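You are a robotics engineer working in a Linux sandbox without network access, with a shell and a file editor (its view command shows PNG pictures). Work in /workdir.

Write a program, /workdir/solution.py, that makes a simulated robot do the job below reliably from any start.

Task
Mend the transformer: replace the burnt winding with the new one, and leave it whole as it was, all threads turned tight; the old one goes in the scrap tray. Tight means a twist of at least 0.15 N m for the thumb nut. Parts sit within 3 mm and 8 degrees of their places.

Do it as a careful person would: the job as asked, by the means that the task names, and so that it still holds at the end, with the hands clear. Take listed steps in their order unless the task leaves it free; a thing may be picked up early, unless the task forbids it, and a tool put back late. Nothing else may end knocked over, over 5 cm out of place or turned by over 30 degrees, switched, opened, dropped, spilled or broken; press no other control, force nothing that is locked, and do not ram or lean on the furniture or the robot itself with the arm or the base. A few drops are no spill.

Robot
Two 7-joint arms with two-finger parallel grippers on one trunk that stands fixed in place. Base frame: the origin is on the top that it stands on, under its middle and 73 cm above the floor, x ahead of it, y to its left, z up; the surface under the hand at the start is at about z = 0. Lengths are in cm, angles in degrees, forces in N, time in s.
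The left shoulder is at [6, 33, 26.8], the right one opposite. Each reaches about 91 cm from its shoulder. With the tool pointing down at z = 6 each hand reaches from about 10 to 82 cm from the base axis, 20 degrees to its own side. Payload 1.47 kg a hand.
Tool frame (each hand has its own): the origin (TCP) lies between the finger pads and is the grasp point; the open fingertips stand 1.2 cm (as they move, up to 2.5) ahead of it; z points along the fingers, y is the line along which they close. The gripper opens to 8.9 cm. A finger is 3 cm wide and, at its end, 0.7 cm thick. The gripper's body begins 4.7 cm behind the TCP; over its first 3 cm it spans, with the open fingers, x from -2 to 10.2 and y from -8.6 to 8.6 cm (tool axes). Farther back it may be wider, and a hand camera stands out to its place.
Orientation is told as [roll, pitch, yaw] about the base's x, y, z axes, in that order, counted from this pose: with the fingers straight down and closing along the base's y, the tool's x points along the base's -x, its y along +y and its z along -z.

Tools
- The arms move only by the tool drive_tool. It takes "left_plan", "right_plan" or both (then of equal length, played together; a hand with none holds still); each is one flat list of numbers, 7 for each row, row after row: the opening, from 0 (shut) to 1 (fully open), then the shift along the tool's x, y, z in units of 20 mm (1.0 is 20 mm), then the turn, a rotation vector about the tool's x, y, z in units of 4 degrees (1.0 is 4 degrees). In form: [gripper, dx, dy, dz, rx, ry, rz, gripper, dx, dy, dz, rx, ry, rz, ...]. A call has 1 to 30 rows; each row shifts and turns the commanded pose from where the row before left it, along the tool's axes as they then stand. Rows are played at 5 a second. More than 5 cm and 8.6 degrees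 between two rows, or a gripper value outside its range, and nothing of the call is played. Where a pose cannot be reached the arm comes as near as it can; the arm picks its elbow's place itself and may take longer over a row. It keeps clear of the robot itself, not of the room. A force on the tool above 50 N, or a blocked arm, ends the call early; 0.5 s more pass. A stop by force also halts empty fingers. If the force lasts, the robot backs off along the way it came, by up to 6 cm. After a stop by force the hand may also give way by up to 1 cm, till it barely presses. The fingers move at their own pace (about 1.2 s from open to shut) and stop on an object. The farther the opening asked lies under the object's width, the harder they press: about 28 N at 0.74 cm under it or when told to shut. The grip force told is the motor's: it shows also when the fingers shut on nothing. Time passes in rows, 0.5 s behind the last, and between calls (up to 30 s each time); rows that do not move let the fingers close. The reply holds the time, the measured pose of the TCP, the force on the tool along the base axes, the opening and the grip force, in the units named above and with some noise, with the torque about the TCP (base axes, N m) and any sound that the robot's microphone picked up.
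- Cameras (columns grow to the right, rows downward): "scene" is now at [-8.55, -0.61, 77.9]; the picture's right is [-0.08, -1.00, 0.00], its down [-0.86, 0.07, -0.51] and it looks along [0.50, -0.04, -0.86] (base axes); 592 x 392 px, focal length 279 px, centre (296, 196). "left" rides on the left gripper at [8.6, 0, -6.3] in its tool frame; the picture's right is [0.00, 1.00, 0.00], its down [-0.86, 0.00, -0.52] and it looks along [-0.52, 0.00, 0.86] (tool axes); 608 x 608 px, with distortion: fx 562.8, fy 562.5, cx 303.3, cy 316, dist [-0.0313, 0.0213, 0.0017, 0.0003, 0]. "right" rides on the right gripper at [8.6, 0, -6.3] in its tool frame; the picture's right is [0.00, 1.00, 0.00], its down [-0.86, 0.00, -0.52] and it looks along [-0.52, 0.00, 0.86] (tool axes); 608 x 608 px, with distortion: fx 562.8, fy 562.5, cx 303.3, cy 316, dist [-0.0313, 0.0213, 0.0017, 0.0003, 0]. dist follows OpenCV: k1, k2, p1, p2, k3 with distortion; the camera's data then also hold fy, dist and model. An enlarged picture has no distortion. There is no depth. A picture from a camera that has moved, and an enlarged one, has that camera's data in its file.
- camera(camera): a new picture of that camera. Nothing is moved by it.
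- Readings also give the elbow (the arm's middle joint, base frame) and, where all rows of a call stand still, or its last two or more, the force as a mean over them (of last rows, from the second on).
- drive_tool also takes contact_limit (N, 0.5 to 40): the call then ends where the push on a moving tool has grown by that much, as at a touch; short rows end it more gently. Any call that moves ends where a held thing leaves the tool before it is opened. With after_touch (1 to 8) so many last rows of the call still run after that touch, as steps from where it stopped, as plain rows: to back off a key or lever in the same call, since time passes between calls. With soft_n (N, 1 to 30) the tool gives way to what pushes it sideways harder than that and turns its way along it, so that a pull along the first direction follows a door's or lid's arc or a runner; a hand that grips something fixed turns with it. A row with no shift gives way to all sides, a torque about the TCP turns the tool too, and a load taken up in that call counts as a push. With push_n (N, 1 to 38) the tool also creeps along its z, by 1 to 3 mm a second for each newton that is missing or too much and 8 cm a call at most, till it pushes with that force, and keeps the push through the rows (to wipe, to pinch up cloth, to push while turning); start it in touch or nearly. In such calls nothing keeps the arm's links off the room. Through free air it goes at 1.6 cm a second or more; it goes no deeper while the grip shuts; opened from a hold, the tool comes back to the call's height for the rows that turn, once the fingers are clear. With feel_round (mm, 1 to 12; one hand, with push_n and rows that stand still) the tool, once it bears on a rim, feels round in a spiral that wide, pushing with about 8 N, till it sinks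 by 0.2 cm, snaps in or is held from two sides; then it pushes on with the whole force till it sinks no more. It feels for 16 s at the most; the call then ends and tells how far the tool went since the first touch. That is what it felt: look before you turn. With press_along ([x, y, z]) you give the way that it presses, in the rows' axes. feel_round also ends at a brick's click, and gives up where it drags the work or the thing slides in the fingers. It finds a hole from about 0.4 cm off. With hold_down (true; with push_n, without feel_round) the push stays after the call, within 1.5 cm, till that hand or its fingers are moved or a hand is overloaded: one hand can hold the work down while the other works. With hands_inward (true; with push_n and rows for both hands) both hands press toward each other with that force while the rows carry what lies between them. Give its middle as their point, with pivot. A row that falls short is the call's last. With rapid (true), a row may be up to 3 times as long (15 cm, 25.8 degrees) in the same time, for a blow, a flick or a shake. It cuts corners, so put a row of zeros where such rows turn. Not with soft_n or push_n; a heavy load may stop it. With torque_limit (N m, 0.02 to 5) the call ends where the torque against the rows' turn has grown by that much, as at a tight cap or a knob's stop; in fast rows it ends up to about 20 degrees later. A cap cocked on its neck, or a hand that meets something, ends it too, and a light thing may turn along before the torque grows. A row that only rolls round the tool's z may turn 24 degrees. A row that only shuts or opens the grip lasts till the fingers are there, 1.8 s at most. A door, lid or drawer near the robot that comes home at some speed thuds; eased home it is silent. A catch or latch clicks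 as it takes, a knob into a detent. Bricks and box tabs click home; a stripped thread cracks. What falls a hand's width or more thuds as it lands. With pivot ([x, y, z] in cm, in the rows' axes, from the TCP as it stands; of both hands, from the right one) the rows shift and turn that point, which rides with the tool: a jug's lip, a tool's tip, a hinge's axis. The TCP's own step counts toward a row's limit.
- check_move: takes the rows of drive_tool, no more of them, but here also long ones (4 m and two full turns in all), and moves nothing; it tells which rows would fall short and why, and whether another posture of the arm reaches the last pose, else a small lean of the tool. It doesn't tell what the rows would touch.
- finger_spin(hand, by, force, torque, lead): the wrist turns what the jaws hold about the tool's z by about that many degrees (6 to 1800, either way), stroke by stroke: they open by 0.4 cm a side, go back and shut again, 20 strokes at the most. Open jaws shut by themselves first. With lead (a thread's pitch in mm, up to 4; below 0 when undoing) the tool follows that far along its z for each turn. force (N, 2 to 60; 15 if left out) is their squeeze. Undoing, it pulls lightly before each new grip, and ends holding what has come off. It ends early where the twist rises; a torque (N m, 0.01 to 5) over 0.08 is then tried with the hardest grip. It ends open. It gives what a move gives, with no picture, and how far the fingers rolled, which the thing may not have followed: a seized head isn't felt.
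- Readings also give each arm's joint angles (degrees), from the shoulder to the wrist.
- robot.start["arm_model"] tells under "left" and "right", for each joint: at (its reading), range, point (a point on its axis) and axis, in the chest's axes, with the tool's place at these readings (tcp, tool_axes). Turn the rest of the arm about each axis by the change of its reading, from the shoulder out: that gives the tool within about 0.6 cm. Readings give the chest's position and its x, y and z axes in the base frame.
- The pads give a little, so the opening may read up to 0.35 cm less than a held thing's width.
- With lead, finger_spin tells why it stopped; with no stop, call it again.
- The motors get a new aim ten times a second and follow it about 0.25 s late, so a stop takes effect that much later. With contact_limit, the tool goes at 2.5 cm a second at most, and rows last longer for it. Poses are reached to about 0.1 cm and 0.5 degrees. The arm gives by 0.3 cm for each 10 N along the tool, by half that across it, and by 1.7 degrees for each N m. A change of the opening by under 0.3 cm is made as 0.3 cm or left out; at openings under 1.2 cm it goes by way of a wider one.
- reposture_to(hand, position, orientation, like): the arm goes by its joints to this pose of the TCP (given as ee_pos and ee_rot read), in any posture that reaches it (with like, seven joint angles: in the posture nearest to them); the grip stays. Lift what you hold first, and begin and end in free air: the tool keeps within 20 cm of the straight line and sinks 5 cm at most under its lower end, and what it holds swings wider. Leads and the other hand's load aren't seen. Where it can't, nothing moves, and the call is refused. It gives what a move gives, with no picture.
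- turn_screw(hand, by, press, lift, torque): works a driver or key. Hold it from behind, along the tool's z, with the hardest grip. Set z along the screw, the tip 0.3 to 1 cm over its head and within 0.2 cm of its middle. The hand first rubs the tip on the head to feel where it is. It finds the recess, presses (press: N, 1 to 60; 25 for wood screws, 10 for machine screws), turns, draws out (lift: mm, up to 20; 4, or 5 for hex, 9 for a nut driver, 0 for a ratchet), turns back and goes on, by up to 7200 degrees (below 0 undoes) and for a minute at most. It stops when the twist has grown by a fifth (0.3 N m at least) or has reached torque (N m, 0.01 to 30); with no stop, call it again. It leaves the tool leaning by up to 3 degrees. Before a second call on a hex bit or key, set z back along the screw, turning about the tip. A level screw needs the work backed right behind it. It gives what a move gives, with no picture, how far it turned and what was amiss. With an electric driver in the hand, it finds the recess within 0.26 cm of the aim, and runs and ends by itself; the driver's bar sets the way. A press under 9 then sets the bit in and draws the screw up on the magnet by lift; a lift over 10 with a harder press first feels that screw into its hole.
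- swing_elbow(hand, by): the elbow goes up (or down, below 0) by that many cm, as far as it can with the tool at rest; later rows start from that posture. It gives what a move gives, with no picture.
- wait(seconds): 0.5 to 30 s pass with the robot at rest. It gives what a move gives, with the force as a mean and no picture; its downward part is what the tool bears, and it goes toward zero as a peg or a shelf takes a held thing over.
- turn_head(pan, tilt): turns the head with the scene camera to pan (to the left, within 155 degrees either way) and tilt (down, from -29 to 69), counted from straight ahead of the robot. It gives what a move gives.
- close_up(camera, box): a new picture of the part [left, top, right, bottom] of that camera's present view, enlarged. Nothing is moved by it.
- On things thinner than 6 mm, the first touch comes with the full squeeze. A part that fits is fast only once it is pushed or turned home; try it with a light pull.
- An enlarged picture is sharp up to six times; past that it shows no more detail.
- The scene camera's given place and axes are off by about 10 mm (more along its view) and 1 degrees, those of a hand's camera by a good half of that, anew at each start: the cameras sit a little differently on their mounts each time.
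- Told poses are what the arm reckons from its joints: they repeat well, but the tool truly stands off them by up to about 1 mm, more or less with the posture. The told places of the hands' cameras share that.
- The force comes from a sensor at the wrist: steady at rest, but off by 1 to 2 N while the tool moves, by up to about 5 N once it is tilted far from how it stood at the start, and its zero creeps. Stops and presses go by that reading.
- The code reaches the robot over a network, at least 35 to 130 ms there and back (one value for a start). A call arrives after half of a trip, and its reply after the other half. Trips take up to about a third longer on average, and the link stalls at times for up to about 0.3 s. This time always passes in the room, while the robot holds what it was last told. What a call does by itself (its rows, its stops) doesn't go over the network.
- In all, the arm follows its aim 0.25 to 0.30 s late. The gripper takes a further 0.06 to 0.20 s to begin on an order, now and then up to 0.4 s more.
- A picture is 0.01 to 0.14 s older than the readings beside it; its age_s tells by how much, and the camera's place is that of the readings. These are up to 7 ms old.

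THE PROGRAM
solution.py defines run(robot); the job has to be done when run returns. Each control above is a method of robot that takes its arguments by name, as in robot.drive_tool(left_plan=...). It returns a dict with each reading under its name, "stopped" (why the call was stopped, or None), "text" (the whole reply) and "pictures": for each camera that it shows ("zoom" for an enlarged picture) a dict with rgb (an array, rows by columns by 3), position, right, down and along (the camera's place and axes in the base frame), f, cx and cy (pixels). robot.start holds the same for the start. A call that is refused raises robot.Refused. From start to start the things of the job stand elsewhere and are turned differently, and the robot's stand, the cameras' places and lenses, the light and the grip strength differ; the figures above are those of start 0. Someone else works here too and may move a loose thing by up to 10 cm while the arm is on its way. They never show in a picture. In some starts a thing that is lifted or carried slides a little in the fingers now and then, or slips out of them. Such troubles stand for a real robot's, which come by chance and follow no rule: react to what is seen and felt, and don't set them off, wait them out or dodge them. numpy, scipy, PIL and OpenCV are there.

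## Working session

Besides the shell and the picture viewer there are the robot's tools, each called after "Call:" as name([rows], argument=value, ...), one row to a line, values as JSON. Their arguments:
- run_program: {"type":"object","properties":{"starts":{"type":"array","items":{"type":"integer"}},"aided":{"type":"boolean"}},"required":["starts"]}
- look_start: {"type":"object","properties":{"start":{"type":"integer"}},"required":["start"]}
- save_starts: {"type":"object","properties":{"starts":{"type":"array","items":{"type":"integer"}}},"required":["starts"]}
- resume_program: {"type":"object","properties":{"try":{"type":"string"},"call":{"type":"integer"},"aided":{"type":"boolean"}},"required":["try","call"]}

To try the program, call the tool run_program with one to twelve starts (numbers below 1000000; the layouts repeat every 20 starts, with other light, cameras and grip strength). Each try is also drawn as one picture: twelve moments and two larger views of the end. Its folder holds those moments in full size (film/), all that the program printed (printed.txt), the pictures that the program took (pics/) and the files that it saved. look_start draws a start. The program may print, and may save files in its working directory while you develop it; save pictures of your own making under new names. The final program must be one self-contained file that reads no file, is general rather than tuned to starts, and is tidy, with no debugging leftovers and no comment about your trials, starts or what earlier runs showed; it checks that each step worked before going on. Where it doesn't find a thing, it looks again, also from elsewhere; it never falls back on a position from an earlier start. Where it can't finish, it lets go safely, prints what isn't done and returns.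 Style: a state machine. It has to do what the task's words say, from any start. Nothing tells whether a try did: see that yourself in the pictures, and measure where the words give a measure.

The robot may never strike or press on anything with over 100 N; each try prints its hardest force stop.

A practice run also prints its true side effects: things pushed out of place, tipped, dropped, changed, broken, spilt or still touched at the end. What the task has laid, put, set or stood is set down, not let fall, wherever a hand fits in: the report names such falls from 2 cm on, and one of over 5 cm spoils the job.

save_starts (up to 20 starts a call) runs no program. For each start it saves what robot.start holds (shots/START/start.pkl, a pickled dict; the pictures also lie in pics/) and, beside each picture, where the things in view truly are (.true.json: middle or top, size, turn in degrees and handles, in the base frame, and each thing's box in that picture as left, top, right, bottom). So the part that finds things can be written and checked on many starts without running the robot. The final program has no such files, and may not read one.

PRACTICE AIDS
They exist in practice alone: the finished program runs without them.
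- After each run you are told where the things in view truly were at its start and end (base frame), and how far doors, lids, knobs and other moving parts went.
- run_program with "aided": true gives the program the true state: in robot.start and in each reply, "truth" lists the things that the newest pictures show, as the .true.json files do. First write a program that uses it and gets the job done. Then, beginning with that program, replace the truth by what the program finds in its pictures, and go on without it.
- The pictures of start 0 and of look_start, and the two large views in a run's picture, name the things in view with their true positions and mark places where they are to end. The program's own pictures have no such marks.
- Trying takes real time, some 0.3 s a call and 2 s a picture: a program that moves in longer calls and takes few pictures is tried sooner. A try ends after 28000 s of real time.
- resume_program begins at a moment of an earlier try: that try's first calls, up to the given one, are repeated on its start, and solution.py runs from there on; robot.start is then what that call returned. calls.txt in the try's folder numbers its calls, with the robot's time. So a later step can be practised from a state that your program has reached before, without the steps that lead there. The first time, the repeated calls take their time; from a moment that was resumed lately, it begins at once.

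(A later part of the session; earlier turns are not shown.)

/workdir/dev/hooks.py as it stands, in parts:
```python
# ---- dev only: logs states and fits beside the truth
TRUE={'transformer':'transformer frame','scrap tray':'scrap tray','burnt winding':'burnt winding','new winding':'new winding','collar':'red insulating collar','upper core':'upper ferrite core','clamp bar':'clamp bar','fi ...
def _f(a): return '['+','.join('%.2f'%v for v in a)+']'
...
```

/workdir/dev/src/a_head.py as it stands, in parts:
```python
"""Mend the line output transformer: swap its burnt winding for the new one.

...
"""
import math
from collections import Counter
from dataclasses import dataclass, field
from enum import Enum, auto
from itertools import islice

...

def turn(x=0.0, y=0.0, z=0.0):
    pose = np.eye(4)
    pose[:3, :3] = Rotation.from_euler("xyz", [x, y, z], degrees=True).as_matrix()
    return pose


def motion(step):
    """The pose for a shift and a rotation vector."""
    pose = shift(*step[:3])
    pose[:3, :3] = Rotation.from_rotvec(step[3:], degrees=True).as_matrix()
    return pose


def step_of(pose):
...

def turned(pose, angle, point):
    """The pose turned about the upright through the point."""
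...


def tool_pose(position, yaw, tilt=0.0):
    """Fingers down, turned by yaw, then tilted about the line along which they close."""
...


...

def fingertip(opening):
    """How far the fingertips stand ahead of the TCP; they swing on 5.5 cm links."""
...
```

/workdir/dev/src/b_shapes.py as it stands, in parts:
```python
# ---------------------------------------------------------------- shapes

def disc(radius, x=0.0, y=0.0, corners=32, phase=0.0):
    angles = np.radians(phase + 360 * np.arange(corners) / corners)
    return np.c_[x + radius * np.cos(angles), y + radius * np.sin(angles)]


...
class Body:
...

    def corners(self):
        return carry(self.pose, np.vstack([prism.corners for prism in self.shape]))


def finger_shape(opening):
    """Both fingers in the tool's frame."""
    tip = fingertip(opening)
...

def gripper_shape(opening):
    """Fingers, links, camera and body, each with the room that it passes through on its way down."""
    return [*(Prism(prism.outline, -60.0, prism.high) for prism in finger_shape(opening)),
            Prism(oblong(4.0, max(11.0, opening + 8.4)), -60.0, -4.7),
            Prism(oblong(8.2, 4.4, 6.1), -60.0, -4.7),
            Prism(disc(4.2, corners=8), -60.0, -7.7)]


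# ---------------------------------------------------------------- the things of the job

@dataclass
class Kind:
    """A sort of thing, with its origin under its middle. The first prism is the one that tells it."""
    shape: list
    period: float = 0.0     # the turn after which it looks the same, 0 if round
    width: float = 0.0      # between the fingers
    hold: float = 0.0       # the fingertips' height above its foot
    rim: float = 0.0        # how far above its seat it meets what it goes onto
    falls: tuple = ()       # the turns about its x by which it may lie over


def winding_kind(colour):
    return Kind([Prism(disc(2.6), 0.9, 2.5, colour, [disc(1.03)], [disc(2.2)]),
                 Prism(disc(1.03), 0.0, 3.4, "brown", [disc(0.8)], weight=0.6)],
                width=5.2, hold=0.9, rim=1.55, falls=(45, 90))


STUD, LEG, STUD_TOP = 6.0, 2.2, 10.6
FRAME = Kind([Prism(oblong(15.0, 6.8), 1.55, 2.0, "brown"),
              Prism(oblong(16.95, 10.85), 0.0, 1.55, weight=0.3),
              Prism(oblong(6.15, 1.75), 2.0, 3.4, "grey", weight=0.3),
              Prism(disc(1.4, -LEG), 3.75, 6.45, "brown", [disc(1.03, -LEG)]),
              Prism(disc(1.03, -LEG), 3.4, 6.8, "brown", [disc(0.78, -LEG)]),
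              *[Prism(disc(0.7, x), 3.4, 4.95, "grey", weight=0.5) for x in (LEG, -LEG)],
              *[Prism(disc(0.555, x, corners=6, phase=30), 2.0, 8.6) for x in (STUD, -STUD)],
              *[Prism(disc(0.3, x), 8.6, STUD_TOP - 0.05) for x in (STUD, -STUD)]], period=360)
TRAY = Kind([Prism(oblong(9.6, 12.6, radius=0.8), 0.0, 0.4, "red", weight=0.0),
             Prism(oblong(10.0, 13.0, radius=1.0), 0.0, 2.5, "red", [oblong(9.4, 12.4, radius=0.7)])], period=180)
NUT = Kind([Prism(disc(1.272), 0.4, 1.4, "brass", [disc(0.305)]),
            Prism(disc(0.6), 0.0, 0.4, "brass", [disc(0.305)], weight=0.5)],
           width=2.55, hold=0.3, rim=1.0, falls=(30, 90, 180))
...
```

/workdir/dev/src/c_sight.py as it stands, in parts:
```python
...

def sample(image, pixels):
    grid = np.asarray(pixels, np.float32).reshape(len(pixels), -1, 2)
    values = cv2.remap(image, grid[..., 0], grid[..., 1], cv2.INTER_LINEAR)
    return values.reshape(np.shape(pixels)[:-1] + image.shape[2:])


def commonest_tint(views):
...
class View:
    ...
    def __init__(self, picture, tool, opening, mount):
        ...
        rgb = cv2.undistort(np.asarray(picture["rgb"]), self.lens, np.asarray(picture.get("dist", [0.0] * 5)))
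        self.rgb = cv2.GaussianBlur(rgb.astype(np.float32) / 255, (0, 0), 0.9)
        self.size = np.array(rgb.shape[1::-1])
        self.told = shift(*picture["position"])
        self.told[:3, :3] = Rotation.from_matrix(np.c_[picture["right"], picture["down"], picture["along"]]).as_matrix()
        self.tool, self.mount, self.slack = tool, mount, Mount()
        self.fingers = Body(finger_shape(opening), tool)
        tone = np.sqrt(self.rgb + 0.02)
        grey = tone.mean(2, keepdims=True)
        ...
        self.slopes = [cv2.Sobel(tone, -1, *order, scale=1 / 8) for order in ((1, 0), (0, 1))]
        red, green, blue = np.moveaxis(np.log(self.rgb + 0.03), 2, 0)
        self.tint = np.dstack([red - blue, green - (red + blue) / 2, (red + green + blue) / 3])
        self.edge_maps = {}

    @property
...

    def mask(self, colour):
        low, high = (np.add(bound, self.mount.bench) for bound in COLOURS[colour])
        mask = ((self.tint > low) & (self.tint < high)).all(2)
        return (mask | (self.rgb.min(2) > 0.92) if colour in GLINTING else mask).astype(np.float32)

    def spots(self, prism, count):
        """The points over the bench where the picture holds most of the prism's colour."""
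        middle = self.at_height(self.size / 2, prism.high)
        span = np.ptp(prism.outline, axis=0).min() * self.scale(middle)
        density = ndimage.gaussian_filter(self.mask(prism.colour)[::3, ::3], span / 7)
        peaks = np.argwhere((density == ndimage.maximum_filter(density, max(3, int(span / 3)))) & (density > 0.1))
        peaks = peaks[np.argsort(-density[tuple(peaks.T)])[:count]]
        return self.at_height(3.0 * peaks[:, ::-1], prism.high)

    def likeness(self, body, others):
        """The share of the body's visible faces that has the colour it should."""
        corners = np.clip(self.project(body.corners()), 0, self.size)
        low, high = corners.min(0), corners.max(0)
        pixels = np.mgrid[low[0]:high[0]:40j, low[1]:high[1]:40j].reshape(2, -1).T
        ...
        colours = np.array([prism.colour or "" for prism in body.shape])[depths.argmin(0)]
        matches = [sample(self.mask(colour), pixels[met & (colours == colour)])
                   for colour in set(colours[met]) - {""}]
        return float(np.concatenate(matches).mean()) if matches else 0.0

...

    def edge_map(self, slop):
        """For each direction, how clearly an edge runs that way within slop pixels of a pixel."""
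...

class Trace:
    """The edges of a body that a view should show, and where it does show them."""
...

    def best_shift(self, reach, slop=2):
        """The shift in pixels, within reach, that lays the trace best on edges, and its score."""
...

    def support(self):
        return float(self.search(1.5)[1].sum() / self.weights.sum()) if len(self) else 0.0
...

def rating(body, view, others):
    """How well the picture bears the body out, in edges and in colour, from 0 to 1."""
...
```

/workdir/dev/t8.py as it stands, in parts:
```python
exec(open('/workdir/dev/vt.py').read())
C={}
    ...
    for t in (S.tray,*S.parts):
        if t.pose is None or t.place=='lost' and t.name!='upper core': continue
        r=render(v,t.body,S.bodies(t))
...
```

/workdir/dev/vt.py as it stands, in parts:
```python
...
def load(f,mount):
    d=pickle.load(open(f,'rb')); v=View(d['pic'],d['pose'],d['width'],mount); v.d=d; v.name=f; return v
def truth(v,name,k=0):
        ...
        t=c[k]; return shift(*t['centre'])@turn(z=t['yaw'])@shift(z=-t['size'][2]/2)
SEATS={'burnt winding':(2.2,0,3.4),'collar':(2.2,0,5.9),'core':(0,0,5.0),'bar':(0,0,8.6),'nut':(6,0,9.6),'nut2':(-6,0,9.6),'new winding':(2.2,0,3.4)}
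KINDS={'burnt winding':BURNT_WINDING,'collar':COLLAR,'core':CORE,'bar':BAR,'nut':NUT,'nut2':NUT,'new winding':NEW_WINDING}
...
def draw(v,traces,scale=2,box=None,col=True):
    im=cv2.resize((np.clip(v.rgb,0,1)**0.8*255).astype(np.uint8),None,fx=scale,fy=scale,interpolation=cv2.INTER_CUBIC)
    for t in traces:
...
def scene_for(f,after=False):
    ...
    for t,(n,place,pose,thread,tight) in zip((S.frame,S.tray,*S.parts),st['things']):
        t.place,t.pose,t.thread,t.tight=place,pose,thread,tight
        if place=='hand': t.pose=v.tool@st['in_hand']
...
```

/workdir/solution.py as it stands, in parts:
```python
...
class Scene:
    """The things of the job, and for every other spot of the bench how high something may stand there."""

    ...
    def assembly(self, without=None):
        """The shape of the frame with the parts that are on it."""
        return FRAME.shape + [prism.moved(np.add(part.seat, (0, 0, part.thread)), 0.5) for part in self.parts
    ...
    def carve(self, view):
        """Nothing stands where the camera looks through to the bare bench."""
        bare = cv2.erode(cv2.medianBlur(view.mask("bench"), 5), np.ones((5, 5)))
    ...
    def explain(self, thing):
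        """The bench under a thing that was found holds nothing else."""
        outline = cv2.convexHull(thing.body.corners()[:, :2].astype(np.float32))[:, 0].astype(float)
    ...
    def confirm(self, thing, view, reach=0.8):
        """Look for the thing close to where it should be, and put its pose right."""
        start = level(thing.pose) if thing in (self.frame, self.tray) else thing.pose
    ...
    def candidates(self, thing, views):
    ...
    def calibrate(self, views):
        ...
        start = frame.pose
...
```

View /tmp/z.png

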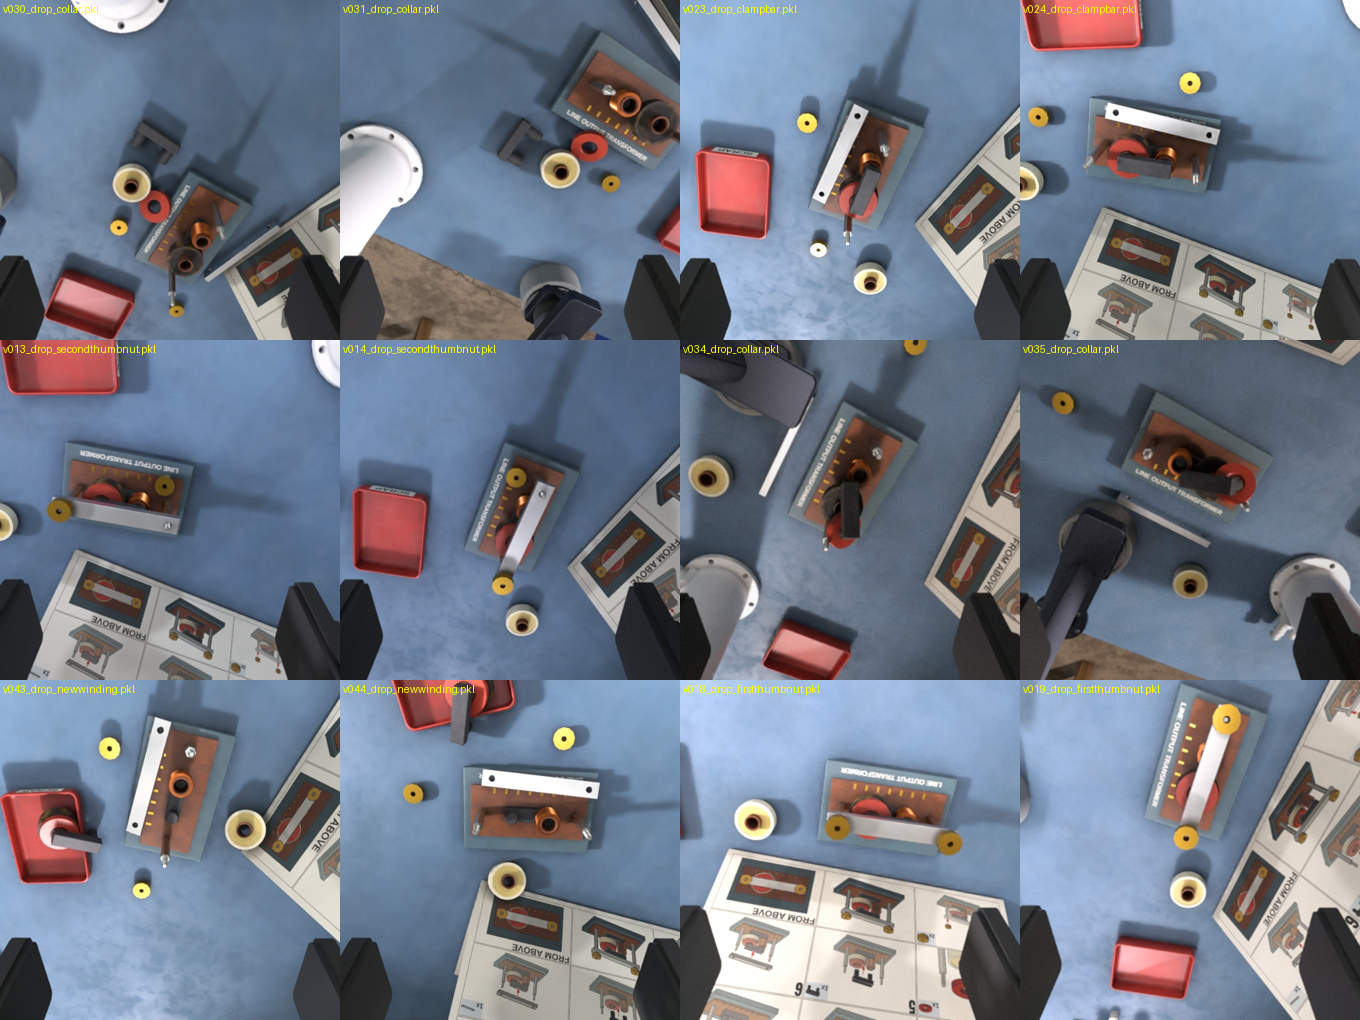

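```bash
cd /workdir && cp -r dev/src dev/src_v1
python3 - <<'E'
p='dev/src/a_head.py'; s=open(p).read()
a=s.index('def tool_pose'); b=s.index('def fingertip')
s=s[:a]+'''def squared(pose, direction):
    """The pose turned about its own z until its x points most nearly along direction."""
    local = direction @ pose[:3, :3]
    return pose @ turn(z=math.degrees(math.atan2(local[1], local[0])))


def tool_pose(position, yaw, tilt=0.0, cant=0.0):
    """Fingers down and turned by yaw; cant slopes the line along which they close, tilt lifts the camera."""
    return shift(*position) @ turn(z=yaw) @ turn(x=cant) @ turn(y=180 + tilt)


def yaw_and_cant(across):
    """The angles at which the fingers close along that direction."""
    return math.degrees(math.atan2(-across[0], across[1])), math.degrees(math.asin(np.clip(across[2], -1, 1)))


def tool_angles(pose):
    yaw, cant = yaw_and_cant(pose[:3, 1])
    return yaw, math.degrees(math.atan2(pose[2, 0], -pose[2, 2])), cant


'''+s[b:]
s=s.replace('''def turn(x=0.0, y=0.0, z=0.0):
    pose = np.eye(4)
    pose[:3, :3] = Rotation.from_euler("xyz", [x, y, z], degrees=True).as_matrix()
    return pose
''','''def turn(x=0.0, y=0.0, z=0.0):
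    """Roll, pitch and yaw about fixed axes, in that order."""
    (cx, sx), (cy, sy), (cz, sz) = ((math.cos(angle), math.sin(angle)) for angle in map(math.radians, (x, y, z)))
    return np.array([[cz * cy, cz * sy * sx - sz * cx, cz * sy * cx + sz * sx, 0.0],
                     [sz * cy, sz * sy * sx + cz * cx, sz * sy * cx - cz * sx, 0.0],
                     [-sy, cy * sx, cy * cx, 0.0], [0.0, 0.0, 0.0, 1.0]])


def angles_of(pose):
    """The inverse of turn."""
    return [math.degrees(math.atan2(pose[2, 1], pose[2, 2])), -math.degrees(math.asin(np.clip(pose[2, 0], -1, 1))),
            heading(pose)]
''')
s=s.replace('''import math
from collections''','''import heapq
import math
from collections''').replace("from itertools import islice","from itertools import islice, product")
s=s.replace('''def turned(pose, angle, point):''','''def backed(pose, distance):
    """The tool drawn back along its fingers."""
    return pose @ shift(z=-distance)


def turned(pose, angle, point):''')
open(p,'w').write(s)

p='dev/src/b_shapes.py'; s=open(p).read()
a=s.index('def gripper_shape')
s=s[:a]+'''def gripper_shape(opening):
    """Fingers, links, camera and body, each with the room that it passes through on its way in."""
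    return [*(Prism(prism.outline, -ARM_LENGTH, prism.high) for prism in finger_shape(opening)),
            Prism(oblong(4.0, max(11.0, opening + 8.4)), -ARM_LENGTH, -4.7),
            Prism(oblong(8.2, 4.4, 6.1), -ARM_LENGTH, -4.7),
            Prism(disc(4.2, corners=8), -ARM_LENGTH, -7.7)]


# ---------------------------------------------------------------- the things of the job

@dataclass
class Pinch:
    """A way to take a thing: the point between the fingers and the line along which they close."""
    middle: tuple
    across: tuple
    width: float
    depth: float            # how far past the middle the fingertips may go


@dataclass(eq=False)
class Kind:
    """A sort of thing, with its origin under its middle. The first prism is the one that tells it."""
    shape: list
    period: float = 0.0     # the turn after which it looks the same, 0 if round
    two_sided: bool = False
    pinches: list = ()      # the first is the one for work on the frame
    rim: float = 0.0        # how far above its seat it meets what it goes onto
    rests: dict = field(default_factory=lambda: {0: 0})     # turns about its x at which it lies, with their play

    @property
    def width(self):
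        return self.pinches[0].width

    @property
    def middle(self):
        return Body(self.shape[:1], np.eye(4)).corners().mean(0)

    @property
    def size(self):
        return np.ptp(self.shape[0].outline, axis=0)

    def quarter_turns(self, roll):
        return abs(wrap(roll, 180 if self.two_sided else 360)) / 90

    def about_middle(self, roll, pitch=0.0, yaw=0.0):
        return turn(roll, pitch, yaw) @ shift(*-self.middle)

    def resting(self, roll, yaw=0.0):
        """The pose in which it touches the bench when turned over by roll, its middle on the z axis."""
        pose = self.about_middle(roll, 0.0, yaw)
        return raised(pose, -Body(self.shape, pose).corners()[:, 2].min())


def diameters(height, width, depth):
    return [Pinch((0, 0, height), turn(z=angle)[:3, 0], width, depth) for angle in range(0, 180, 15)]


def winding_kind(colour):
    return Kind([Prism(disc(2.6), 0.9, 2.5, colour, [disc(1.03)], [disc(2.2)]),
                 Prism(disc(1.03), 0.0, 3.4, "brown", [disc(0.8)], weight=0.6)],
                two_sided=True, pinches=diameters(1.7, 5.2, 0.8), rim=1.55, rests={0: 12, 90: 6, -90: 6})


STUD, LEG, STUD_TOP = 6.0, 2.2, 10.6
ALONG, ACROSS, UP = np.eye(3)
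FRAME = Kind([Prism(oblong(15.0, 6.8), 1.55, 2.0, "brown"),
              Prism(oblong(16.95, 10.85), 0.0, 1.55, weight=0.3),
              Prism(oblong(6.15, 1.75), 2.0, 3.4, "grey", weight=0.3),
              Prism(disc(1.4, -LEG), 3.75, 6.45, "brown", [disc(1.03, -LEG)]),
              Prism(disc(1.03, -LEG), 3.4, 6.8, "brown", [disc(0.78, -LEG)]),
              *[Prism(disc(0.7, x), 3.4, 4.95, "grey", weight=0.5) for x in (LEG, -LEG)],
              *[Prism(disc(0.555, x, corners=6, phase=30), 2.0, 8.6) for x in (STUD, -STUD)],
              *[Prism(disc(0.3, x), 8.6, STUD_TOP - 0.05) for x in (STUD, -STUD)]], period=360)
TRAY = Kind([Prism(oblong(9.6, 12.6, radius=0.8), 0.0, 0.4, "red", weight=0.0),
             Prism(oblong(10.0, 13.0, radius=1.0), 0.0, 2.5, "red", [oblong(9.4, 12.4, radius=0.7)])], period=180)
NUT = Kind([Prism(disc(1.272), 0.4, 1.4, "brass", [disc(0.305)]),
            Prism(disc(0.6), 0.0, 0.4, "brass", [disc(0.305)], weight=0.5)],
           pinches=diameters(0.9, 2.55, 0.6), rim=1.0, rests={0: 20, 90: 12, -90: 12, 180: 20})
BAR = Kind([Prism(oblong(14.4, 2.0), 0.0, 1.0, "silver", [disc(0.385, STUD), disc(0.385, -STUD)])],
           period=180, two_sided=True, rim=2.0, rests={0: 52, 180: 52, 90: 0, -90: 0},
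           pinches=[Pinch((x, 0, 0.5), across, width, 0.35)
                    for across, width in ((ACROSS, 2.0), (UP, 1.0)) for x in (0, -3, 3, -6, 6)])
CORE = Kind([Prism(oblong(6.15, 1.76), 2.22, 3.55, "grey"),
             *[Prism(disc(0.69, x), 0.0, 2.22, "grey") for x in (LEG, -LEG)]],
            period=180, rim=1.8, rests={0: 5, 90: 20, -90: 20, 180: 20},
            pinches=[*(Pinch((x, 0, 2.9), ACROSS, 1.8, 0.6) for x in (0, -LEG, LEG)),
                     Pinch((0, 0, 2.9), ALONG, 6.15, 0.6),
                     *(Pinch((x, 0, 1.78), UP, 3.55, 0.6) for x in (-LEG, LEG))])
COLLAR = Kind([Prism(disc(2.405), 0.0, 0.8, "red", [disc(1.16)])],
              two_sided=True, pinches=diameters(0.4, 4.8, 0.25), rim=0.9, rests={0: 45, 180: 45, 90: 0, -90: 0})
BURNT_WINDING, NEW_WINDING = winding_kind("sooty"), winding_kind("cream")


'''
s=s.replace('rests={0: 12, 90: 6, -90: 6})','rests={0: 12, 180: 12, 90: 6, -90: 6})')
s=s.replace('''# ---------------------------------------------------------------- shapes

''','''# ---------------------------------------------------------------- shapes

ARM_LENGTH = 40.0


''')
s=s.replace('''    def corners(self):
        return carry(self.pose, np.vstack([prism.corners for prism in self.shape]))
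''','''    def corners(self):
        return carry(self.pose, np.vstack([prism.corners for prism in self.shape]))

    def lowest(self):
        return float(self.corners()[:, 2].min())
''').replace("-Body(self.shape, pose).corners()[:, 2].min())","-Body(self.shape, pose).lowest())")
open(p,'w').write(s)

p='dev/src/c_sight.py'; s=open(p).read()
a=s.index('    def mask(self, colour):'); b=s.index('    def likeness')
s=s[:a]+'''    def mask(self, colour):
        """Where the picture has that colour, the fingers left out."""
        if colour not in self.masks:
            low, high = (np.add(bound, self.mount.bench) for bound in COLOURS[colour])
            mask = ((self.tint > low) & (self.tint < high)).all(2)
            mask = 255 * (mask | self.glare if colour in GLINTING else mask).astype(np.uint8)
            for prism in self.fingers.shape:
                cv2.fillConvexPoly(mask, cv2.convexHull(self.project(carry(self.tool, prism.corners)).astype(int)), 0)
            self.masks[colour] = mask
        return self.masks[colour].astype(np.float32) / 255

    def patches(self, colour, width):
        """How much more of the colour lies in a patch of that width, in pixels, than round it."""
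        small = cv2.resize(self.mask(colour), None, fx=0.5, fy=0.5, interpolation=cv2.INTER_AREA)
        inner, outer = (cv2.GaussianBlur(small, (0, 0), width * share) for share in (0.18, 0.55))
        return cv2.resize(np.maximum(inner - outer, 0), tuple(self.size))

'''+s[b:]
a=s.index('    def edge_map(self, slop):'); b=s.index('class Trace')
s=s[:a]+'''    def edge_map(self, slop, colour):
        """For each direction and each slop-th pixel, how clearly an edge (of that colour) runs close by."""
        if (slop, colour) not in self.edge_maps:
            across, down = self.slopes
            xx, xy, yy = (across ** 2).sum(2), (across * down).sum(2), (down ** 2).sum(2)
            power = np.hypot(xx - yy, 2 * xy)
            clear = power / (power + (2 * FAINT_EDGE) ** 2)
            if colour:
                clear *= 0.3 + 0.7 * cv2.dilate(self.mask(colour), np.ones((7, 7)))
            direction = np.arctan2(2 * xy, xx - yy)
            around = cv2.getStructuringElement(cv2.MORPH_ELLIPSE, (2 * slop + 1,) * 2)
            maps = (clear * np.maximum(np.cos(direction - 2 * math.pi * k / DIRECTIONS), 0) ** 6
                    for k in range(DIRECTIONS))
            self.edge_maps[slop, colour] = np.array(
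                [cv2.blur(cv2.dilate(one, around), (slop + 1,) * 2)[::slop, ::slop].copy() for one in maps])
        return self.edge_maps[slop, colour]


'''+s[b:]
a=s.index('    def best_shift'); b=s.index('    def support')
s=s[:a]+'''    def scores(self, radius, slop, colour):
        """How well the trace lies on edges for each shift within radius, in steps of slop pixels."""
        pixels, normals = (part[::1 + len(self) // 250] for part in self.pixels())
        weights = self.weights[::1 + len(self) // 250]
        edges, steps = self.view.edge_map(slop, colour), np.arange(-radius, radius + 1)
        bins = np.round(np.arctan2(normals[:, 1], normals[:, 0]) * DIRECTIONS / math.pi).astype(int) % DIRECTIONS
        columns, rows = (np.clip(np.round(pixels[:, k, None] / slop).astype(int) + steps, 0, edges.shape[2 - k] - 1)
                         for k in (0, 1))
        found = edges[bins[:, None, None], rows[:, :, None], columns[:, None, :]]
        return np.tensordot((weights / weights.sum()).astype(np.float32), found, 1)

'''+s[b:]
a=s.index('def rating(')
s=s[:a]+'''def rating(body, views, others):
    """How well the pictures bear the body out, in edges and in colour, from 0 to 1."""
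    traces = [trace for view in views if len(trace := Trace(body, view, others)) >= FEWEST_POINTS]
    merits = [trace.support() * min(1.0, trace.view.likeness(body, others) / 0.6) for trace in traces]
    return float(np.average(merits, weights=list(map(len, traces)))) if traces else 0.0


def matches(shape, guesses, reach, views, others=(), rise=0.0, colour=None):
    """The guessed poses, each shifted by up to reach and rise so as to suit the edges, the best first."""
    middle = Body(shape, guesses[0]).corners().mean(0)
    scale = max(view.scale(middle) for view in views)
    slop = 4 if colour or reach * scale > 40 else 2
    counts = [math.floor(span * scale / slop) for span in (reach, reach, rise)]
    offsets = np.mgrid[tuple(slice(-count, count + 1) for count in counts)].reshape(3, -1).T * slop / scale
    shifts = [(view.project(middle + offsets) - view.project(middle)) / slop for view in views]
    radius = math.ceil(np.abs(shifts).max())
    found = []
    for guess in guesses:
        total, points = np.zeros(len(offsets)), FEWEST_POINTS
        for view, moved in zip(views, shifts):
            if len(trace := Trace(Body(shape, guess), view, others)):
                total += len(trace) * sample(trace.scores(radius, slop, colour), moved + radius)
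                points += len(trace)
        found.append((total.max() / points, shift(*offsets[total.argmax()]) @ guess))
    return [pose for _, pose in sorted(found, key=lambda pair: -pair[0])]


def fit(shape, pose, views, others, leeway, axes=None):
    """The pose close by at which the pictures show the shape, and its rating."""
    body = Body(shape, pose)
    for spreads in ((6, 4, 3, 2), (2, 1.5, 1.2, 1.0)):
        pivot = shift(*body.pose[:3, 3]) if axes is None else axes
        adjust([Trace(body, view, others) for view in views], [(body, leeway, pivot)], spreads)
    return body.pose, rating(body, views, others)


def find_near(shape, guesses, reach, view, others, leeway, axes=None):
    """The pose within reach of one of the guesses at which the picture shows the shape, and its rating."""
    return fit(shape, matches(shape, guesses, reach, [view], others)[0], [view], others, leeway, axes)


'''
s=s.replace('''def sample(image, pixels):
    grid = np.asarray(pixels, np.float32).reshape(len(pixels), -1, 2)
    values = cv2.remap(image, grid[..., 0], grid[..., 1], cv2.INTER_LINEAR)
    return values.reshape(np.shape(pixels)[:-1] + image.shape[2:])
''','''def sample(image, pixels):
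    flat = np.asarray(pixels, np.float32).reshape(-1, 2)
    grid = np.resize(flat, (len(flat) // 256 + 1, 256, 2))
    values = cv2.remap(image, grid, None, cv2.INTER_LINEAR).reshape(-1, *image.shape[2:])
    return values[:len(flat)].reshape(np.shape(pixels)[:-1] + image.shape[2:])
''')
s=s.replace('''        self.rgb = cv2.GaussianBlur(rgb.astype(np.float32) / 255, (0, 0), 0.9)
''','''        rgb = cv2.GaussianBlur(rgb.astype(np.float32) / 255, (0, 0), 0.9)
''').replace("tone = np.sqrt(self.rgb + 0.02)","tone = np.sqrt(rgb + 0.02)").replace("np.log(self.rgb + 0.03)","np.log(rgb + 0.03)")
s=s.replace("        self.edge_maps = {}\n","        self.glare = rgb.min(2) > 0.92\n        self.masks, self.edge_maps = {}, {}\n")
s=s.replace("        self.told[:3, :3] = Rotation.from_matrix(np.c_[picture[\"right\"], picture[\"down\"], picture[\"along\"]]).as_matrix()\n","        axes = np.c_[picture[\"right\"], picture[\"down\"], picture[\"along\"]]\n        self.told[:3, :3] = Rotation.from_matrix(axes).as_matrix()\n")
s=s.replace("        matches = [sample(self.mask(colour), pixels[met & (colours == colour)])\n                   for colour in set(colours[met]) - {\"\"}]\n        return float(np.concatenate(matches).mean()) if matches else 0.0","        shares = [sample(self.mask(colour), pixels[met & (colours == colour)])\n                  for colour in set(colours[met]) - {\"\"}]\n        return float(np.concatenate(shares).mean()) if shares else 0.0")
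open(p,'w').write(s)
E
cat > dev/src/e_scene.py <<'E'
# ---------------------------------------------------------------- what is known of the bench

TALLEST = 28.0
SEEN, WELL_SEEN = 0.55, 0.72
ON_BENCH = (1.0, 1.0, 0.08, 0.3, 0.3, 5.0)
ON_SEAT = (0.1, 0.1, 0.03, 0.3, 0.3, 1.0)
ANYHOW = (1.0, 1.0, 1.0, 15.0, 15.0, 15.0)


@dataclass(eq=False)
class Thing:
    name: str
    kind: Kind
    place: str                  # "frame", "loose", "tray", "hand" or "lost"
    seat: tuple = None          # where it belongs on the frame
    pose: np.ndarray = None     # where it is, or was last seen
    thread: float = 0.0         # how far a nut stands above its seat
    tight: bool = False

    @property
    def shape(self):
        return self.kind.shape

    @property
    def body(self):
        return Body(self.shape, self.pose)

    @property
    def middle(self):
        return carry(self.pose, self.kind.middle)

    @property
    def stands(self):
        """Whether it is upright on the bench."""
        return lean(self.pose) < 3 and self.pose[2, 3] < 0.3


def swung(pose, angles):
    return [turned(pose, angle, pose[:3, 3]) for angle in angles]


def attitudes(kind, anyhow):
    """Poses over the origin in which the kind rests on the bench or, if anyhow, all poses about the origin."""
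    step = 6 if kind is BAR else 10 if kind.size[0] > 8 else 18
    yaws = range(0, max(180, int(kind.period)), step)
    top = 180 if kind.two_sided else 360
    if not anyhow:
        return [kind.resting(roll, yaw) for roll in kind.rests if roll % 360 < top
                for yaw in (yaws if kind.period or roll % 180 else (0,))]
    pitches = sorted(range(-54, 55, max(9, step)), key=abs) if kind.period else (0,)
    rolls = range(0, top, {BAR: 45, CORE: 30}.get(kind, 18))
    return [kind.about_middle(*angles) for angles in product(rolls, pitches, yaws)]


def settled(kind, pose):
    """The pose in its plainest form, made exact if it is close to one of rest on the bench."""
    middle = carry(pose, kind.middle)
    if kind.two_sided and pose[2, 2] < 0:
        pose = pose @ shift(*kind.middle) @ kind.about_middle(180)
    if not kind.period:
        pose = squared(pose, np.cross(UP, pose[:3, 2]))
    for roll in kind.rests:
        exact = shift(*middle[:2]) @ kind.resting(roll, heading(pose))
        if np.abs(Body(kind.shape, exact).corners() - Body(kind.shape, pose).corners()).max() < 0.33:
            return exact
    return pose


class Scene:
    """The things of the job, and for every other spot of the bench how high something may stand there."""

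    def __init__(self):
        self.mount, self.calibrated = Mount(), False
        self.frame, self.tray = Thing("transformer", FRAME, "lost"), Thing("scrap tray", TRAY, "lost")
        self.burnt = Thing("burnt winding", BURNT_WINDING, "frame", (LEG, 0, 3.4))
        self.new = Thing("new winding", NEW_WINDING, "lost", (LEG, 0, 3.4))
        self.parts = [self.burnt, self.new,
                      Thing("collar", COLLAR, "frame", (LEG, 0, 5.9)),
                      Thing("upper core", CORE, "frame", (0, 0, 5.0)),
                      Thing("clamp bar", BAR, "frame", (0, 0, 8.6)),
                      Thing("first thumb nut", NUT, "frame", (STUD, 0, 9.6)),
                      Thing("second thumb nut", NUT, "frame", (-STUD, 0, 9.6))]
        self.cells = np.mgrid[-25:75.0, -75:55.0, :1].transpose(1, 2, 3, 0)[:, :, 0]
        self.heights = np.full(self.cells.shape[:2], TALLEST)

    def seat(self, part):
        return self.frame.pose @ shift(*part.seat) @ shift(z=part.thread)

    def assembly(self, without=None):
        """The shape of the frame with the parts that are on it."""
        return FRAME.shape + [prism.moved(np.add(part.seat, (0, 0, part.thread)), 0.5) for part in self.parts
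                              if part.place == "frame" and part is not without for prism in part.shape]

    def bodies(self, without=None):
        bodies = [thing.body for thing in (self.tray, *self.parts)
                  if thing.place in ("loose", "tray", "hand") and thing is not without]
        if self.frame.place == "loose" and self.frame is not without:
            bodies.append(Body(self.assembly(without), self.frame.pose))
        return bodies

    def shape_of(self, thing):
        return self.assembly() if thing is self.frame else thing.shape

    def over_frame(self, points, margin):
        local = carry(inv(self.frame.pose), points)
        return (np.abs(local[..., :2]) < np.add((8.5, 5.5), margin)).all(-1)

    def in_tray(self, part):
        local = carry(inv(self.tray.pose), part.middle)
        return bool((np.abs(local) < (*(TRAY.size / 2 - 0.5), 3.3)).all())

    # the map of heights

    def carve(self, view):
        """Nothing stands where the camera looks through to the bare bench."""
        bare = cv2.erode(cv2.medianBlur(view.mask("bench"), 5), np.ones((5, 5)))
        for height in np.arange(0.0, TALLEST, 1.5):
            pixels = view.project(self.cells + height * UP)
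            free = view.within(pixels) & (sample(bare, pixels) > 0.5)
            self.heights[free] = np.minimum(self.heights[free], height)

    def cells_under(self, body, margin):
        outline = cv2.convexHull(body.corners()[:, :2].astype(np.float32))[:, 0].astype(float)
        return Prism(outline, -9, 9).distance(self.cells.reshape(-1, 3)).reshape(self.heights.shape) < margin

    def explain(self, thing):
        """The bench under a thing that was found holds nothing else."""
        self.heights[self.cells_under(thing.body, 1.5)] = 0

    def obstacles(self, without=None):
        """Points on all that the gripper has to keep off."""
        cross = ndimage.generate_binary_structure(2, 1)
        heights = ndimage.maximum_filter(self.heights, footprint=cross)
        beside = ndimage.minimum_filter(heights, footprint=cross)
        tops = (self.cells + heights[..., None] * UP)[heights > 0]
        sides = [self.cells[(beside < height) & (height < heights)] + height * UP
                 for height in np.arange(1.0, TALLEST, 2.0)]
        return np.vstack([tops, *sides, *(body.skin(0.6) for body in self.bodies(without))])

    # finding things

    def confirm(self, thing, view, reach=0.8):
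        """Look for the thing close to where it should be, and put its pose right."""
        start = level(thing.pose) if thing in (self.frame, self.tray) else thing.pose
        guesses = swung(start, (0, -5, 5) if thing.kind.period else (0,))
        pose, merit = find_near(self.shape_of(thing), guesses, reach, view, self.bodies(thing), ON_BENCH)
        if merit > SEEN:
            thing.pose = pose
        return merit > SEEN

    def spots(self, thing, views, count):
        """The points outside of what is known at which the views agree on the thing's colour."""
        kind = thing.kind
        near_bare = ndimage.minimum_filter(self.heights, 5 + int(kind.size[1])) == 0
        floor = self.cells[near_bare] if self.calibrated else self.cells.reshape(-1, 3)
        points = floor + kind.middle[2] * UP
        if thing.seat and thing.pose is not None:
            over = floor[self.over_frame(floor, 3.0)]
            points = np.vstack([floor + 0.8 * UP, floor + 2.0 * UP, *(over + z * UP for z in range(3, 12))])
        votes, voters = np.zeros(len(points)), np.full(len(points), 0.7)
        for view in views:
            width = kind.size[1] * view.scale(view.at_height(view.size / 2, 2.0))
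            shown = view.shows(points, [])
            votes[shown] += sample(view.patches(kind.shape[0].colour, width), view.project(points[shown]))
            voters += shown
        votes /= voters
        spots, others = [], self.bodies(thing)
        while len(spots) < count and votes.max() > 0.02:
            spot = points[votes.argmax()]
            votes[np.linalg.norm(points - spot, axis=1) < 1.2 + kind.size[0] / 4] = 0
            if all(other.distance(spot[None])[0] > -0.3 for other in others):
                spots.append(spot)
        return spots

    def intrudes(self, thing, pose, depth):
        """Whether at that pose the thing would be that deep in the bench or in another thing."""
        skin = Body(thing.shape, pose).skin(0.7)
        return skin[:, 2].min() < -depth or any(np.mean(other.distance(skin) < 0.1 - depth / 2) > 0.08
                                                for other in self.bodies(thing))

    def examine(self, thing, pose, views):
        """The pose close by that suits the views best, and its rating."""
        shape, others = self.shape_of(thing), self.bodies(thing)
        if not self.calibrated:
            return fit(shape, pose, views, others, (1, 1, 1, 1, 1, 5))
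        if not thing.seat or len(views) < 2:
            return fit(shape, pose, views, others, ON_BENCH)
        pose, merit = fit(shape, pose, views, others, ANYHOW, shift(*carry(pose, thing.kind.middle)))
        return settled(thing.kind, pose), 0.0 if self.intrudes(thing, pose, 0.4) else merit

    def poses_at(self, thing, spot, views, anyhow):
        """(pose, rating) for the ways in which the thing may lie at the spot."""
        kind = thing.kind
        views = [view for view in views if view.shows(spot[None], [])[0]]
        views = sorted(views, key=lambda view: np.abs(view.project(spot) - view.size / 2).max())
        views = views[:4 if self.calibrated else 1]
        if len(views) < 1 + anyhow:
            return []
        guesses = [shift(*spot[:2 + anyhow]) @ pose for pose in attitudes(kind, anyhow)]
        poses = matches(self.shape_of(thing), guesses, 0.25 * kind.size.max() + 0.8, views,
                        rise=1.5 * anyhow, colour=kind.shape[0].colour if thing.seat else None)
        poses = (pose for pose in poses[:150] if not self.intrudes(thing, pose, 0.9))
        return [self.examine(thing, pose, views) for pose in islice(poses, 8 if anyhow else 2)]

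    def candidates(self, thing, views):
        """Poses at which the views seem to show the thing, the likeliest first."""
        spots, found = self.spots(thing, views, 6), []
        trials = [(spot, False) for spot in spots if spot[2] < 4]
        if thing.seat and thing.pose is not None:
            trials += [(spot, True) for spot in spots[:4]]
        for spot, anyhow in trials:
            found += self.poses_at(thing, spot, views, anyhow)
            if self.calibrated and any(merit > WELL_SEEN for _, merit in found):
                break
        poses = []
        for pose, merit in sorted(found, key=lambda pair: -pair[1]):
            if merit > SEEN - 0.1 and all(gap(pose, better) > 2.5 for better in poses):
                poses.append(pose)
        return poses

    def calibrate(self, views):
        """Work out the camera's mount and the frame's pose from views all round the frame."""
        frame = Body(self.assembly(), level(self.frame.pose))
        marks = np.array([[x, y, z] for x in (-7, 7) for y, z in ((-4, 2), (4, 2), (0, 10))], float)
        sightings = []
        for view in views:
            pose, merit = find_near(frame.shape, swung(frame.pose, (0, -4, 4)), 4.0, view, [], (1, 1, 1, 2, 2, 3))
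            if merit > SEEN:
                sightings.append((view, view.project(carry(pose, marks))))
        if len(sightings) < 5:
            raise Setback("the transformer is not seen from enough sides")
        start = frame.pose

        def misfit(values):
            self.mount.pose, frame.pose = motion(values[:6]), start @ shift(*values[6:8]) @ turn(z=values[8])
            return np.concatenate([values[:6], *((view.project(carry(frame.pose, marks)) - pixels).ravel()
                                                 for view, pixels in sightings)])

        misfit(least_squares(misfit, np.zeros(9), loss="soft_l1").x)
        views = [view for view, _ in sightings]
        for spreads in ((3, 2), (1.5, 1.2, 1.0, 1.0)):
            adjust([Trace(frame, view, []) for view in views],
                   [(self.mount, [0.5] * 6, self.mount.pose), (frame, (1, 1, 0, 0, 0, 2), frame.pose),
                    *((view.slack, [0.05] * 6, view.slack.pose) for view in views)], spreads)
        if rating(frame, views, []) < 0.65:
            raise Setback("the views of the transformer do not agree")
        self.frame.pose, self.frame.place, self.calibrated = frame.pose, "loose", True


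E
python3 - <<'E'
p='/workdir/dev/vt.py'; s=open(p).read()
s=s.replace("v.d=d; v.name=f; return v","v.d=d; v.name=f; pic=d['pic']; v.u8=cv2.undistort(np.asarray(pic['rgb']),v.lens,np.asarray(pic.get('dist',[0.0]*5))); return v")
s=s.replace("(np.clip(v.rgb,0,1)**0.8*255)","((v.u8/255)**0.8*255)")
s=s.replace("t.place,t.pose,t.thread,t.tight=place,pose,thread,tight","t.place,t.pose,t.thread,t.tight=place.replace('bench','loose'),pose,thread,tight")
s=s.replace("S.st=st","S.st=st; S.calibrated=st['things'][0][1]!='lost'")
open(p,'w').write(s)
E
cat > dev/t9.py <<'E'
# drop search test: t9.py [glob]
exec(open('/workdir/dev/vt.py').read())
import itertools
TRUE={'burnt winding':'burnt winding','new winding':'new winding','collar':'red insulating collar','upper core':'upper ferrite core','clamp bar':'clamp bar','first thumb nut':'thumb nut','second thumb nut':'thumb nut'}
_fit=Scene.poses_at; LOG=[]
def pa(self,thing,spot,views,anyhow):
    r=_fit(self,thing,spot,views,anyhow); LOG.append(('A' if anyhow else 'b')+'%.2f'%max([m for _,m in r],default=0)); return r
Scene.poses_at=pa
fs=sorted(f for g in sys.argv[1:] for f in glob.glob(g))
for key,grp in itertools.groupby(fs,key=lambda f:(os.path.dirname(f),f.split('_')[-1])):
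    grp=list(grp); S,v=scene_for(grp[0]); views=[v]+[load(f,S.mount) for f in grp[1:]]
    t=[p for p in S.parts if p.place=='lost'][0]
    T={tuple(c['centre']):c for v in views for c in v.d['truth'] if c['name']==TRUE[t.name]}.values()
    LOG.clear(); t0=time.time(); c=S.candidates(t,views)
    out=f"{key[0][-7:]} {t.name[:10]:10s} {len(views)}v {time.time()-t0:4.1f}s {' '.join(LOG)} |"
    if c:
        cc=Body(t.shape,np.eye(4)).corners(); mid=carry(c[0],(cc.min(0)+cc.max(0))/2); b=min(T,key=lambda x:np.linalg.norm(mid-x['centre'])) if T else None
        out+=f" z={mid[2]:.1f} lean={lean(c[0]):.0f}"+(f" true {b['tilt']} err={np.linalg.norm(mid-b['centre']):.2f}" if b else ' no truth')
    else: out+=f" NONE {[(x['centre'],x['tilt']) for x in T]}"
    print(out,flush=True)
E
export OMP_NUM_THREADS=1 OPENBLAS_NUM_THREADS=1; (python3 dev/t9.py 'runs/025_start[0345]/v*_drop_*' > /tmp/a.txt 2>&1 &  python3 dev/t9.py 'runs/025_start7/v*_drop_*' 'runs/025_start1[3468]/v*_drop_*' 'runs/025_start23/v*_drop_*' > /tmp/b.txt 2>&1; wait); cat /tmp/a.txt /tmp/b.txt
```

```text
_start0 second thu 4v  0.7s b0.80 | z=0.7 lean=0 true 0 err=0.06
_start0 first thum 4v  0.7s b0.80 | z=0.7 lean=0 true 0 err=0.04
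_start0 clamp bar  4v 49.0s b0.31 b0.57 b0.00 A0.61 A0.61 A0.53 A0.00 | z=9.1 lean=1 true 0 err=1.64
_start0 upper core 3v 17.4s b0.40 b0.43 A0.47 A0.47 A0.46 A0.47 | z=3.4 lean=129 true 0 err=15.33
_start0 collar     4v  0.6s b0.86 | z=1.6 lean=28 true 28 err=0.11
_start0 burnt wind 4v  0.7s b0.84 | z=2.2 lean=1 true 0 err=0.12
_start0 new windin 4v  0.6s b0.90 | z=1.7 lean=0 true 180 err=0.07
_start3 second thu 4v  3.6s b0.00 A0.00 A0.80 | z=2.8 lean=5 true 0 err=0.24
_start3 first thum 4v  0.7s b0.00 b0.80 | z=0.7 lean=0 true 180 err=0.13
_start3 clamp bar  4v  2.4s b0.64 b0.68 b0.83 | z=0.5 lean=0 true 0 err=0.26
_start3 upper core 4v  6.6s b0.28 b0.28 A0.84 | z=6.8 lean=1 true 0 err=0.19
_start3 collar     4v  5.0s b0.37 b0.44 b0.00 b0.32 b0.25 b0.26 A0.43 A0.27 A0.00 A0.40 | NONE [([27.3, -12.4, 0.4], 0)]
_start3 burnt wind 4v  0.8s b0.00 b0.85 | z=2.2 lean=1 true 0 err=0.20
_start3 new windin 4v  0.7s b0.89 | z=1.7 lean=0 true 180 err=0.11
_start4 second thu 4v  4.1s b0.71 b0.00 b0.71 b0.34 A0.00 A0.72 | z=10.7 lean=178 true 0 err=0.40
_start4 first thum 4v  0.6s b0.82 | z=0.4 lean=6 true 180 err=0.31
_start4 clamp bar  4v  1.7s b0.64 b0.81 | z=0.5 lean=0 true 0 err=0.12
_start4 upper core 4v  0.2s b0.78 | z=0.9 lean=90 true 0 err=44.22
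_start4 collar     4v  4.7s b0.00 b0.32 b0.31 b0.33 b0.00 b0.27 A0.30 A0.39 A0.00 A0.43 | NONE [([30.7, 0.8, 6.3], 0)]
_start4 burnt wind 4v  6.7s b0.00 b0.00 A0.00 A0.42 A0.00 A0.32 | NONE [([36.6, -17.0, 2.3], 14)]
_start4 new windin 4v  0.7s b0.84 | z=1.7 lean=0 true 0 err=0.07
_start5 second thu 4v  0.6s b0.79 | z=0.7 lean=0 true 0 err=0.03
_start5 clamp bar  4v 65.2s b0.52 b0.61 b0.22 A0.68 A0.67 A0.52 A0.61 | z=9.1 lean=0 true 0 err=1.55
_start5 upper core 4v 24.2s b0.31 b0.32 A0.54 A0.55 A0.55 A0.33 | z=6.8 lean=1 true 0 err=0.05
_start5 collar     4v  2.9s b0.00 b0.24 b0.24 b0.27 b0.18 b0.23 A0.53 A0.81 | z=1.4 lean=25 true 25 err=0.10
_start5 burnt wind 4v  4.0s b0.00 b0.30 A0.55 A0.84 | z=5.2 lean=0 true 0 err=0.14
_start5 new windin 4v  3.1s b0.35 b0.55 b0.29 b0.22 b0.20 A0.00 A0.87 | z=3.8 lean=1 true 180 err=0.17
start13 second thu 4v  0.7s b0.83 | z=0.7 lean=0 true 0 err=0.07
start13 first thum 4v  0.7s b0.82 | z=0.7 lean=0 true 0 err=0.07
start13 clamp bar  4v 51.0s b0.58 b0.00 b0.25 b0.00 A0.69 A0.69 A0.58 A0.00 | z=9.2 lean=0 true 0 err=1.57
start13 upper core 4v 13.6s b0.40 A0.60 A0.80 | z=6.8 lean=5 true 0 err=0.05
start13 collar     4v  1.0s b0.44 b0.29 b0.24 b0.28 b0.36 b0.57 A0.55 A0.00 A0.00 A0.00 | z=2.4 lean=90 true 0 err=21.36
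start13 burnt wind 4v  6.6s b0.00 b0.00 b0.00 A0.37 A0.34 A0.00 A0.00 | NONE [([25.8, -9.2, 5.1], 0)]
start13 new windin 4v  1.0s b0.42 b0.91 | z=1.7 lean=0 true 0 err=0.10
start14 second thu 4v  0.6s b0.81 | z=0.7 lean=0 true 0 err=0.03
start14 first thum 4v  0.6s b0.82 | z=0.7 lean=0 true 180 err=0.05
start14 clamp bar  4v  2.8s b0.66 b0.65 b0.00 b0.86 | z=0.5 lean=0 true 0 err=0.02
start14 upper core 4v  6.8s b0.71 b0.29 b0.40 b0.00 A0.78 | z=6.8 lean=1 true 0 err=0.03
start14 collar     4v  2.7s b0.00 b0.21 b0.41 b0.00 b0.34 b0.26 A0.60 A0.50 A0.47 A0.50 | z=1.7 lean=47 true 0 err=34.12
start14 burnt wind 4v  6.8s b0.00 b0.00 b0.00 A0.00 A0.26 A0.00 A0.00 | NONE [([20.8, 15.8, 5.1], 0)]
start16 second thu 4v  0.5s b0.82 | z=0.7 lean=180 true 180 err=0.10
start16 first thum 4v  4.1s b0.00 b0.00 b0.00 b0.00 b0.00 A0.71 A0.81 | z=2.4 lean=1 true 0 err=0.16
start16 clamp bar  4v  2.7s b0.63 b0.65 b0.39 b0.84 | z=0.5 lean=0 true 0 err=0.01
start16 upper core 4v  0.8s b0.83 | z=0.9 lean=90 true 90 err=0.04
start16 collar     4v  0.6s b0.83 | z=0.4 lean=0 true 0 err=0.08
start16 burnt wind 4v  7.8s b0.00 b0.00 b0.00 A0.35 A0.39 A0.00 A0.38 | NONE [([13.0, 0.1, 2.6], 90)]
start16 new windin 4v  0.7s b0.89 | z=1.7 lean=0 true 180 err=0.10
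start18 second thu 4v  3.8s b0.30 b0.30 A0.00 A0.81 | z=10.8 lean=2 true 0 err=0.13
start18 first thum 4v  2.0s b0.06 b0.22 A0.83 | z=10.9 lean=1 true 0 err=0.09
start23 second thu 4v  0.6s b0.80 | z=0.7 lean=0 true 0 err=0.06
start23 first thum 4v  0.6s b0.80 | z=0.7 lean=0 true 0 err=0.02
start23 clamp bar  4v 18.1s b0.00 b0.00 b0.00 b0.00 b0.49 b0.00 A0.87 | z=2.5 lean=10 true 168 err=0.09
start23 upper core 4v  7.0s b0.39 b0.37 A0.84 | z=6.8 lean=1 true 0 err=0.03
start23 collar     4v  5.7s b0.51 b0.41 b0.00 b0.00 b0.37 b0.00 A0.53 A0.00 A0.30 A0.00 | z=3.2 lean=77 true 0 err=18.08
start23 burnt wind 4v  6.0s b0.00 b0.00 A0.33 A0.40 A0.00 A0.51 | z=5.7 lean=56 true 23 err=14.75
start23 new windin 4v  1.0s b0.13 b0.23 b0.12 b0.83 | z=2.0 lean=20 true 25 err=0.08
_start7 second thu 4v  0.6s b0.78 | z=0.7 lean=0 true 0 err=0.14
_start7 first thum 4v  0.9s b0.00 b0.76 | z=0.7 lean=180 true 180 err=0.25
_start7 clamp bar  4v 67.2s b0.51 b0.28 b0.00 A0.66 A0.66 A0.53 A0.86 | z=9.1 lean=0 true 0 err=0.09
_start7 upper core 4v 22.5s b0.47 b0.33 A0.54 A0.54 A0.52 A0.49 | z=6.7 lean=3 true 0 err=0.14
_start7 collar     4v  2.7s b0.37 b0.27 b0.00 b0.22 A0.00 A0.00 A0.00 A0.38 | NONE [([17.1, -11.0, 7.8], 43)]
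```

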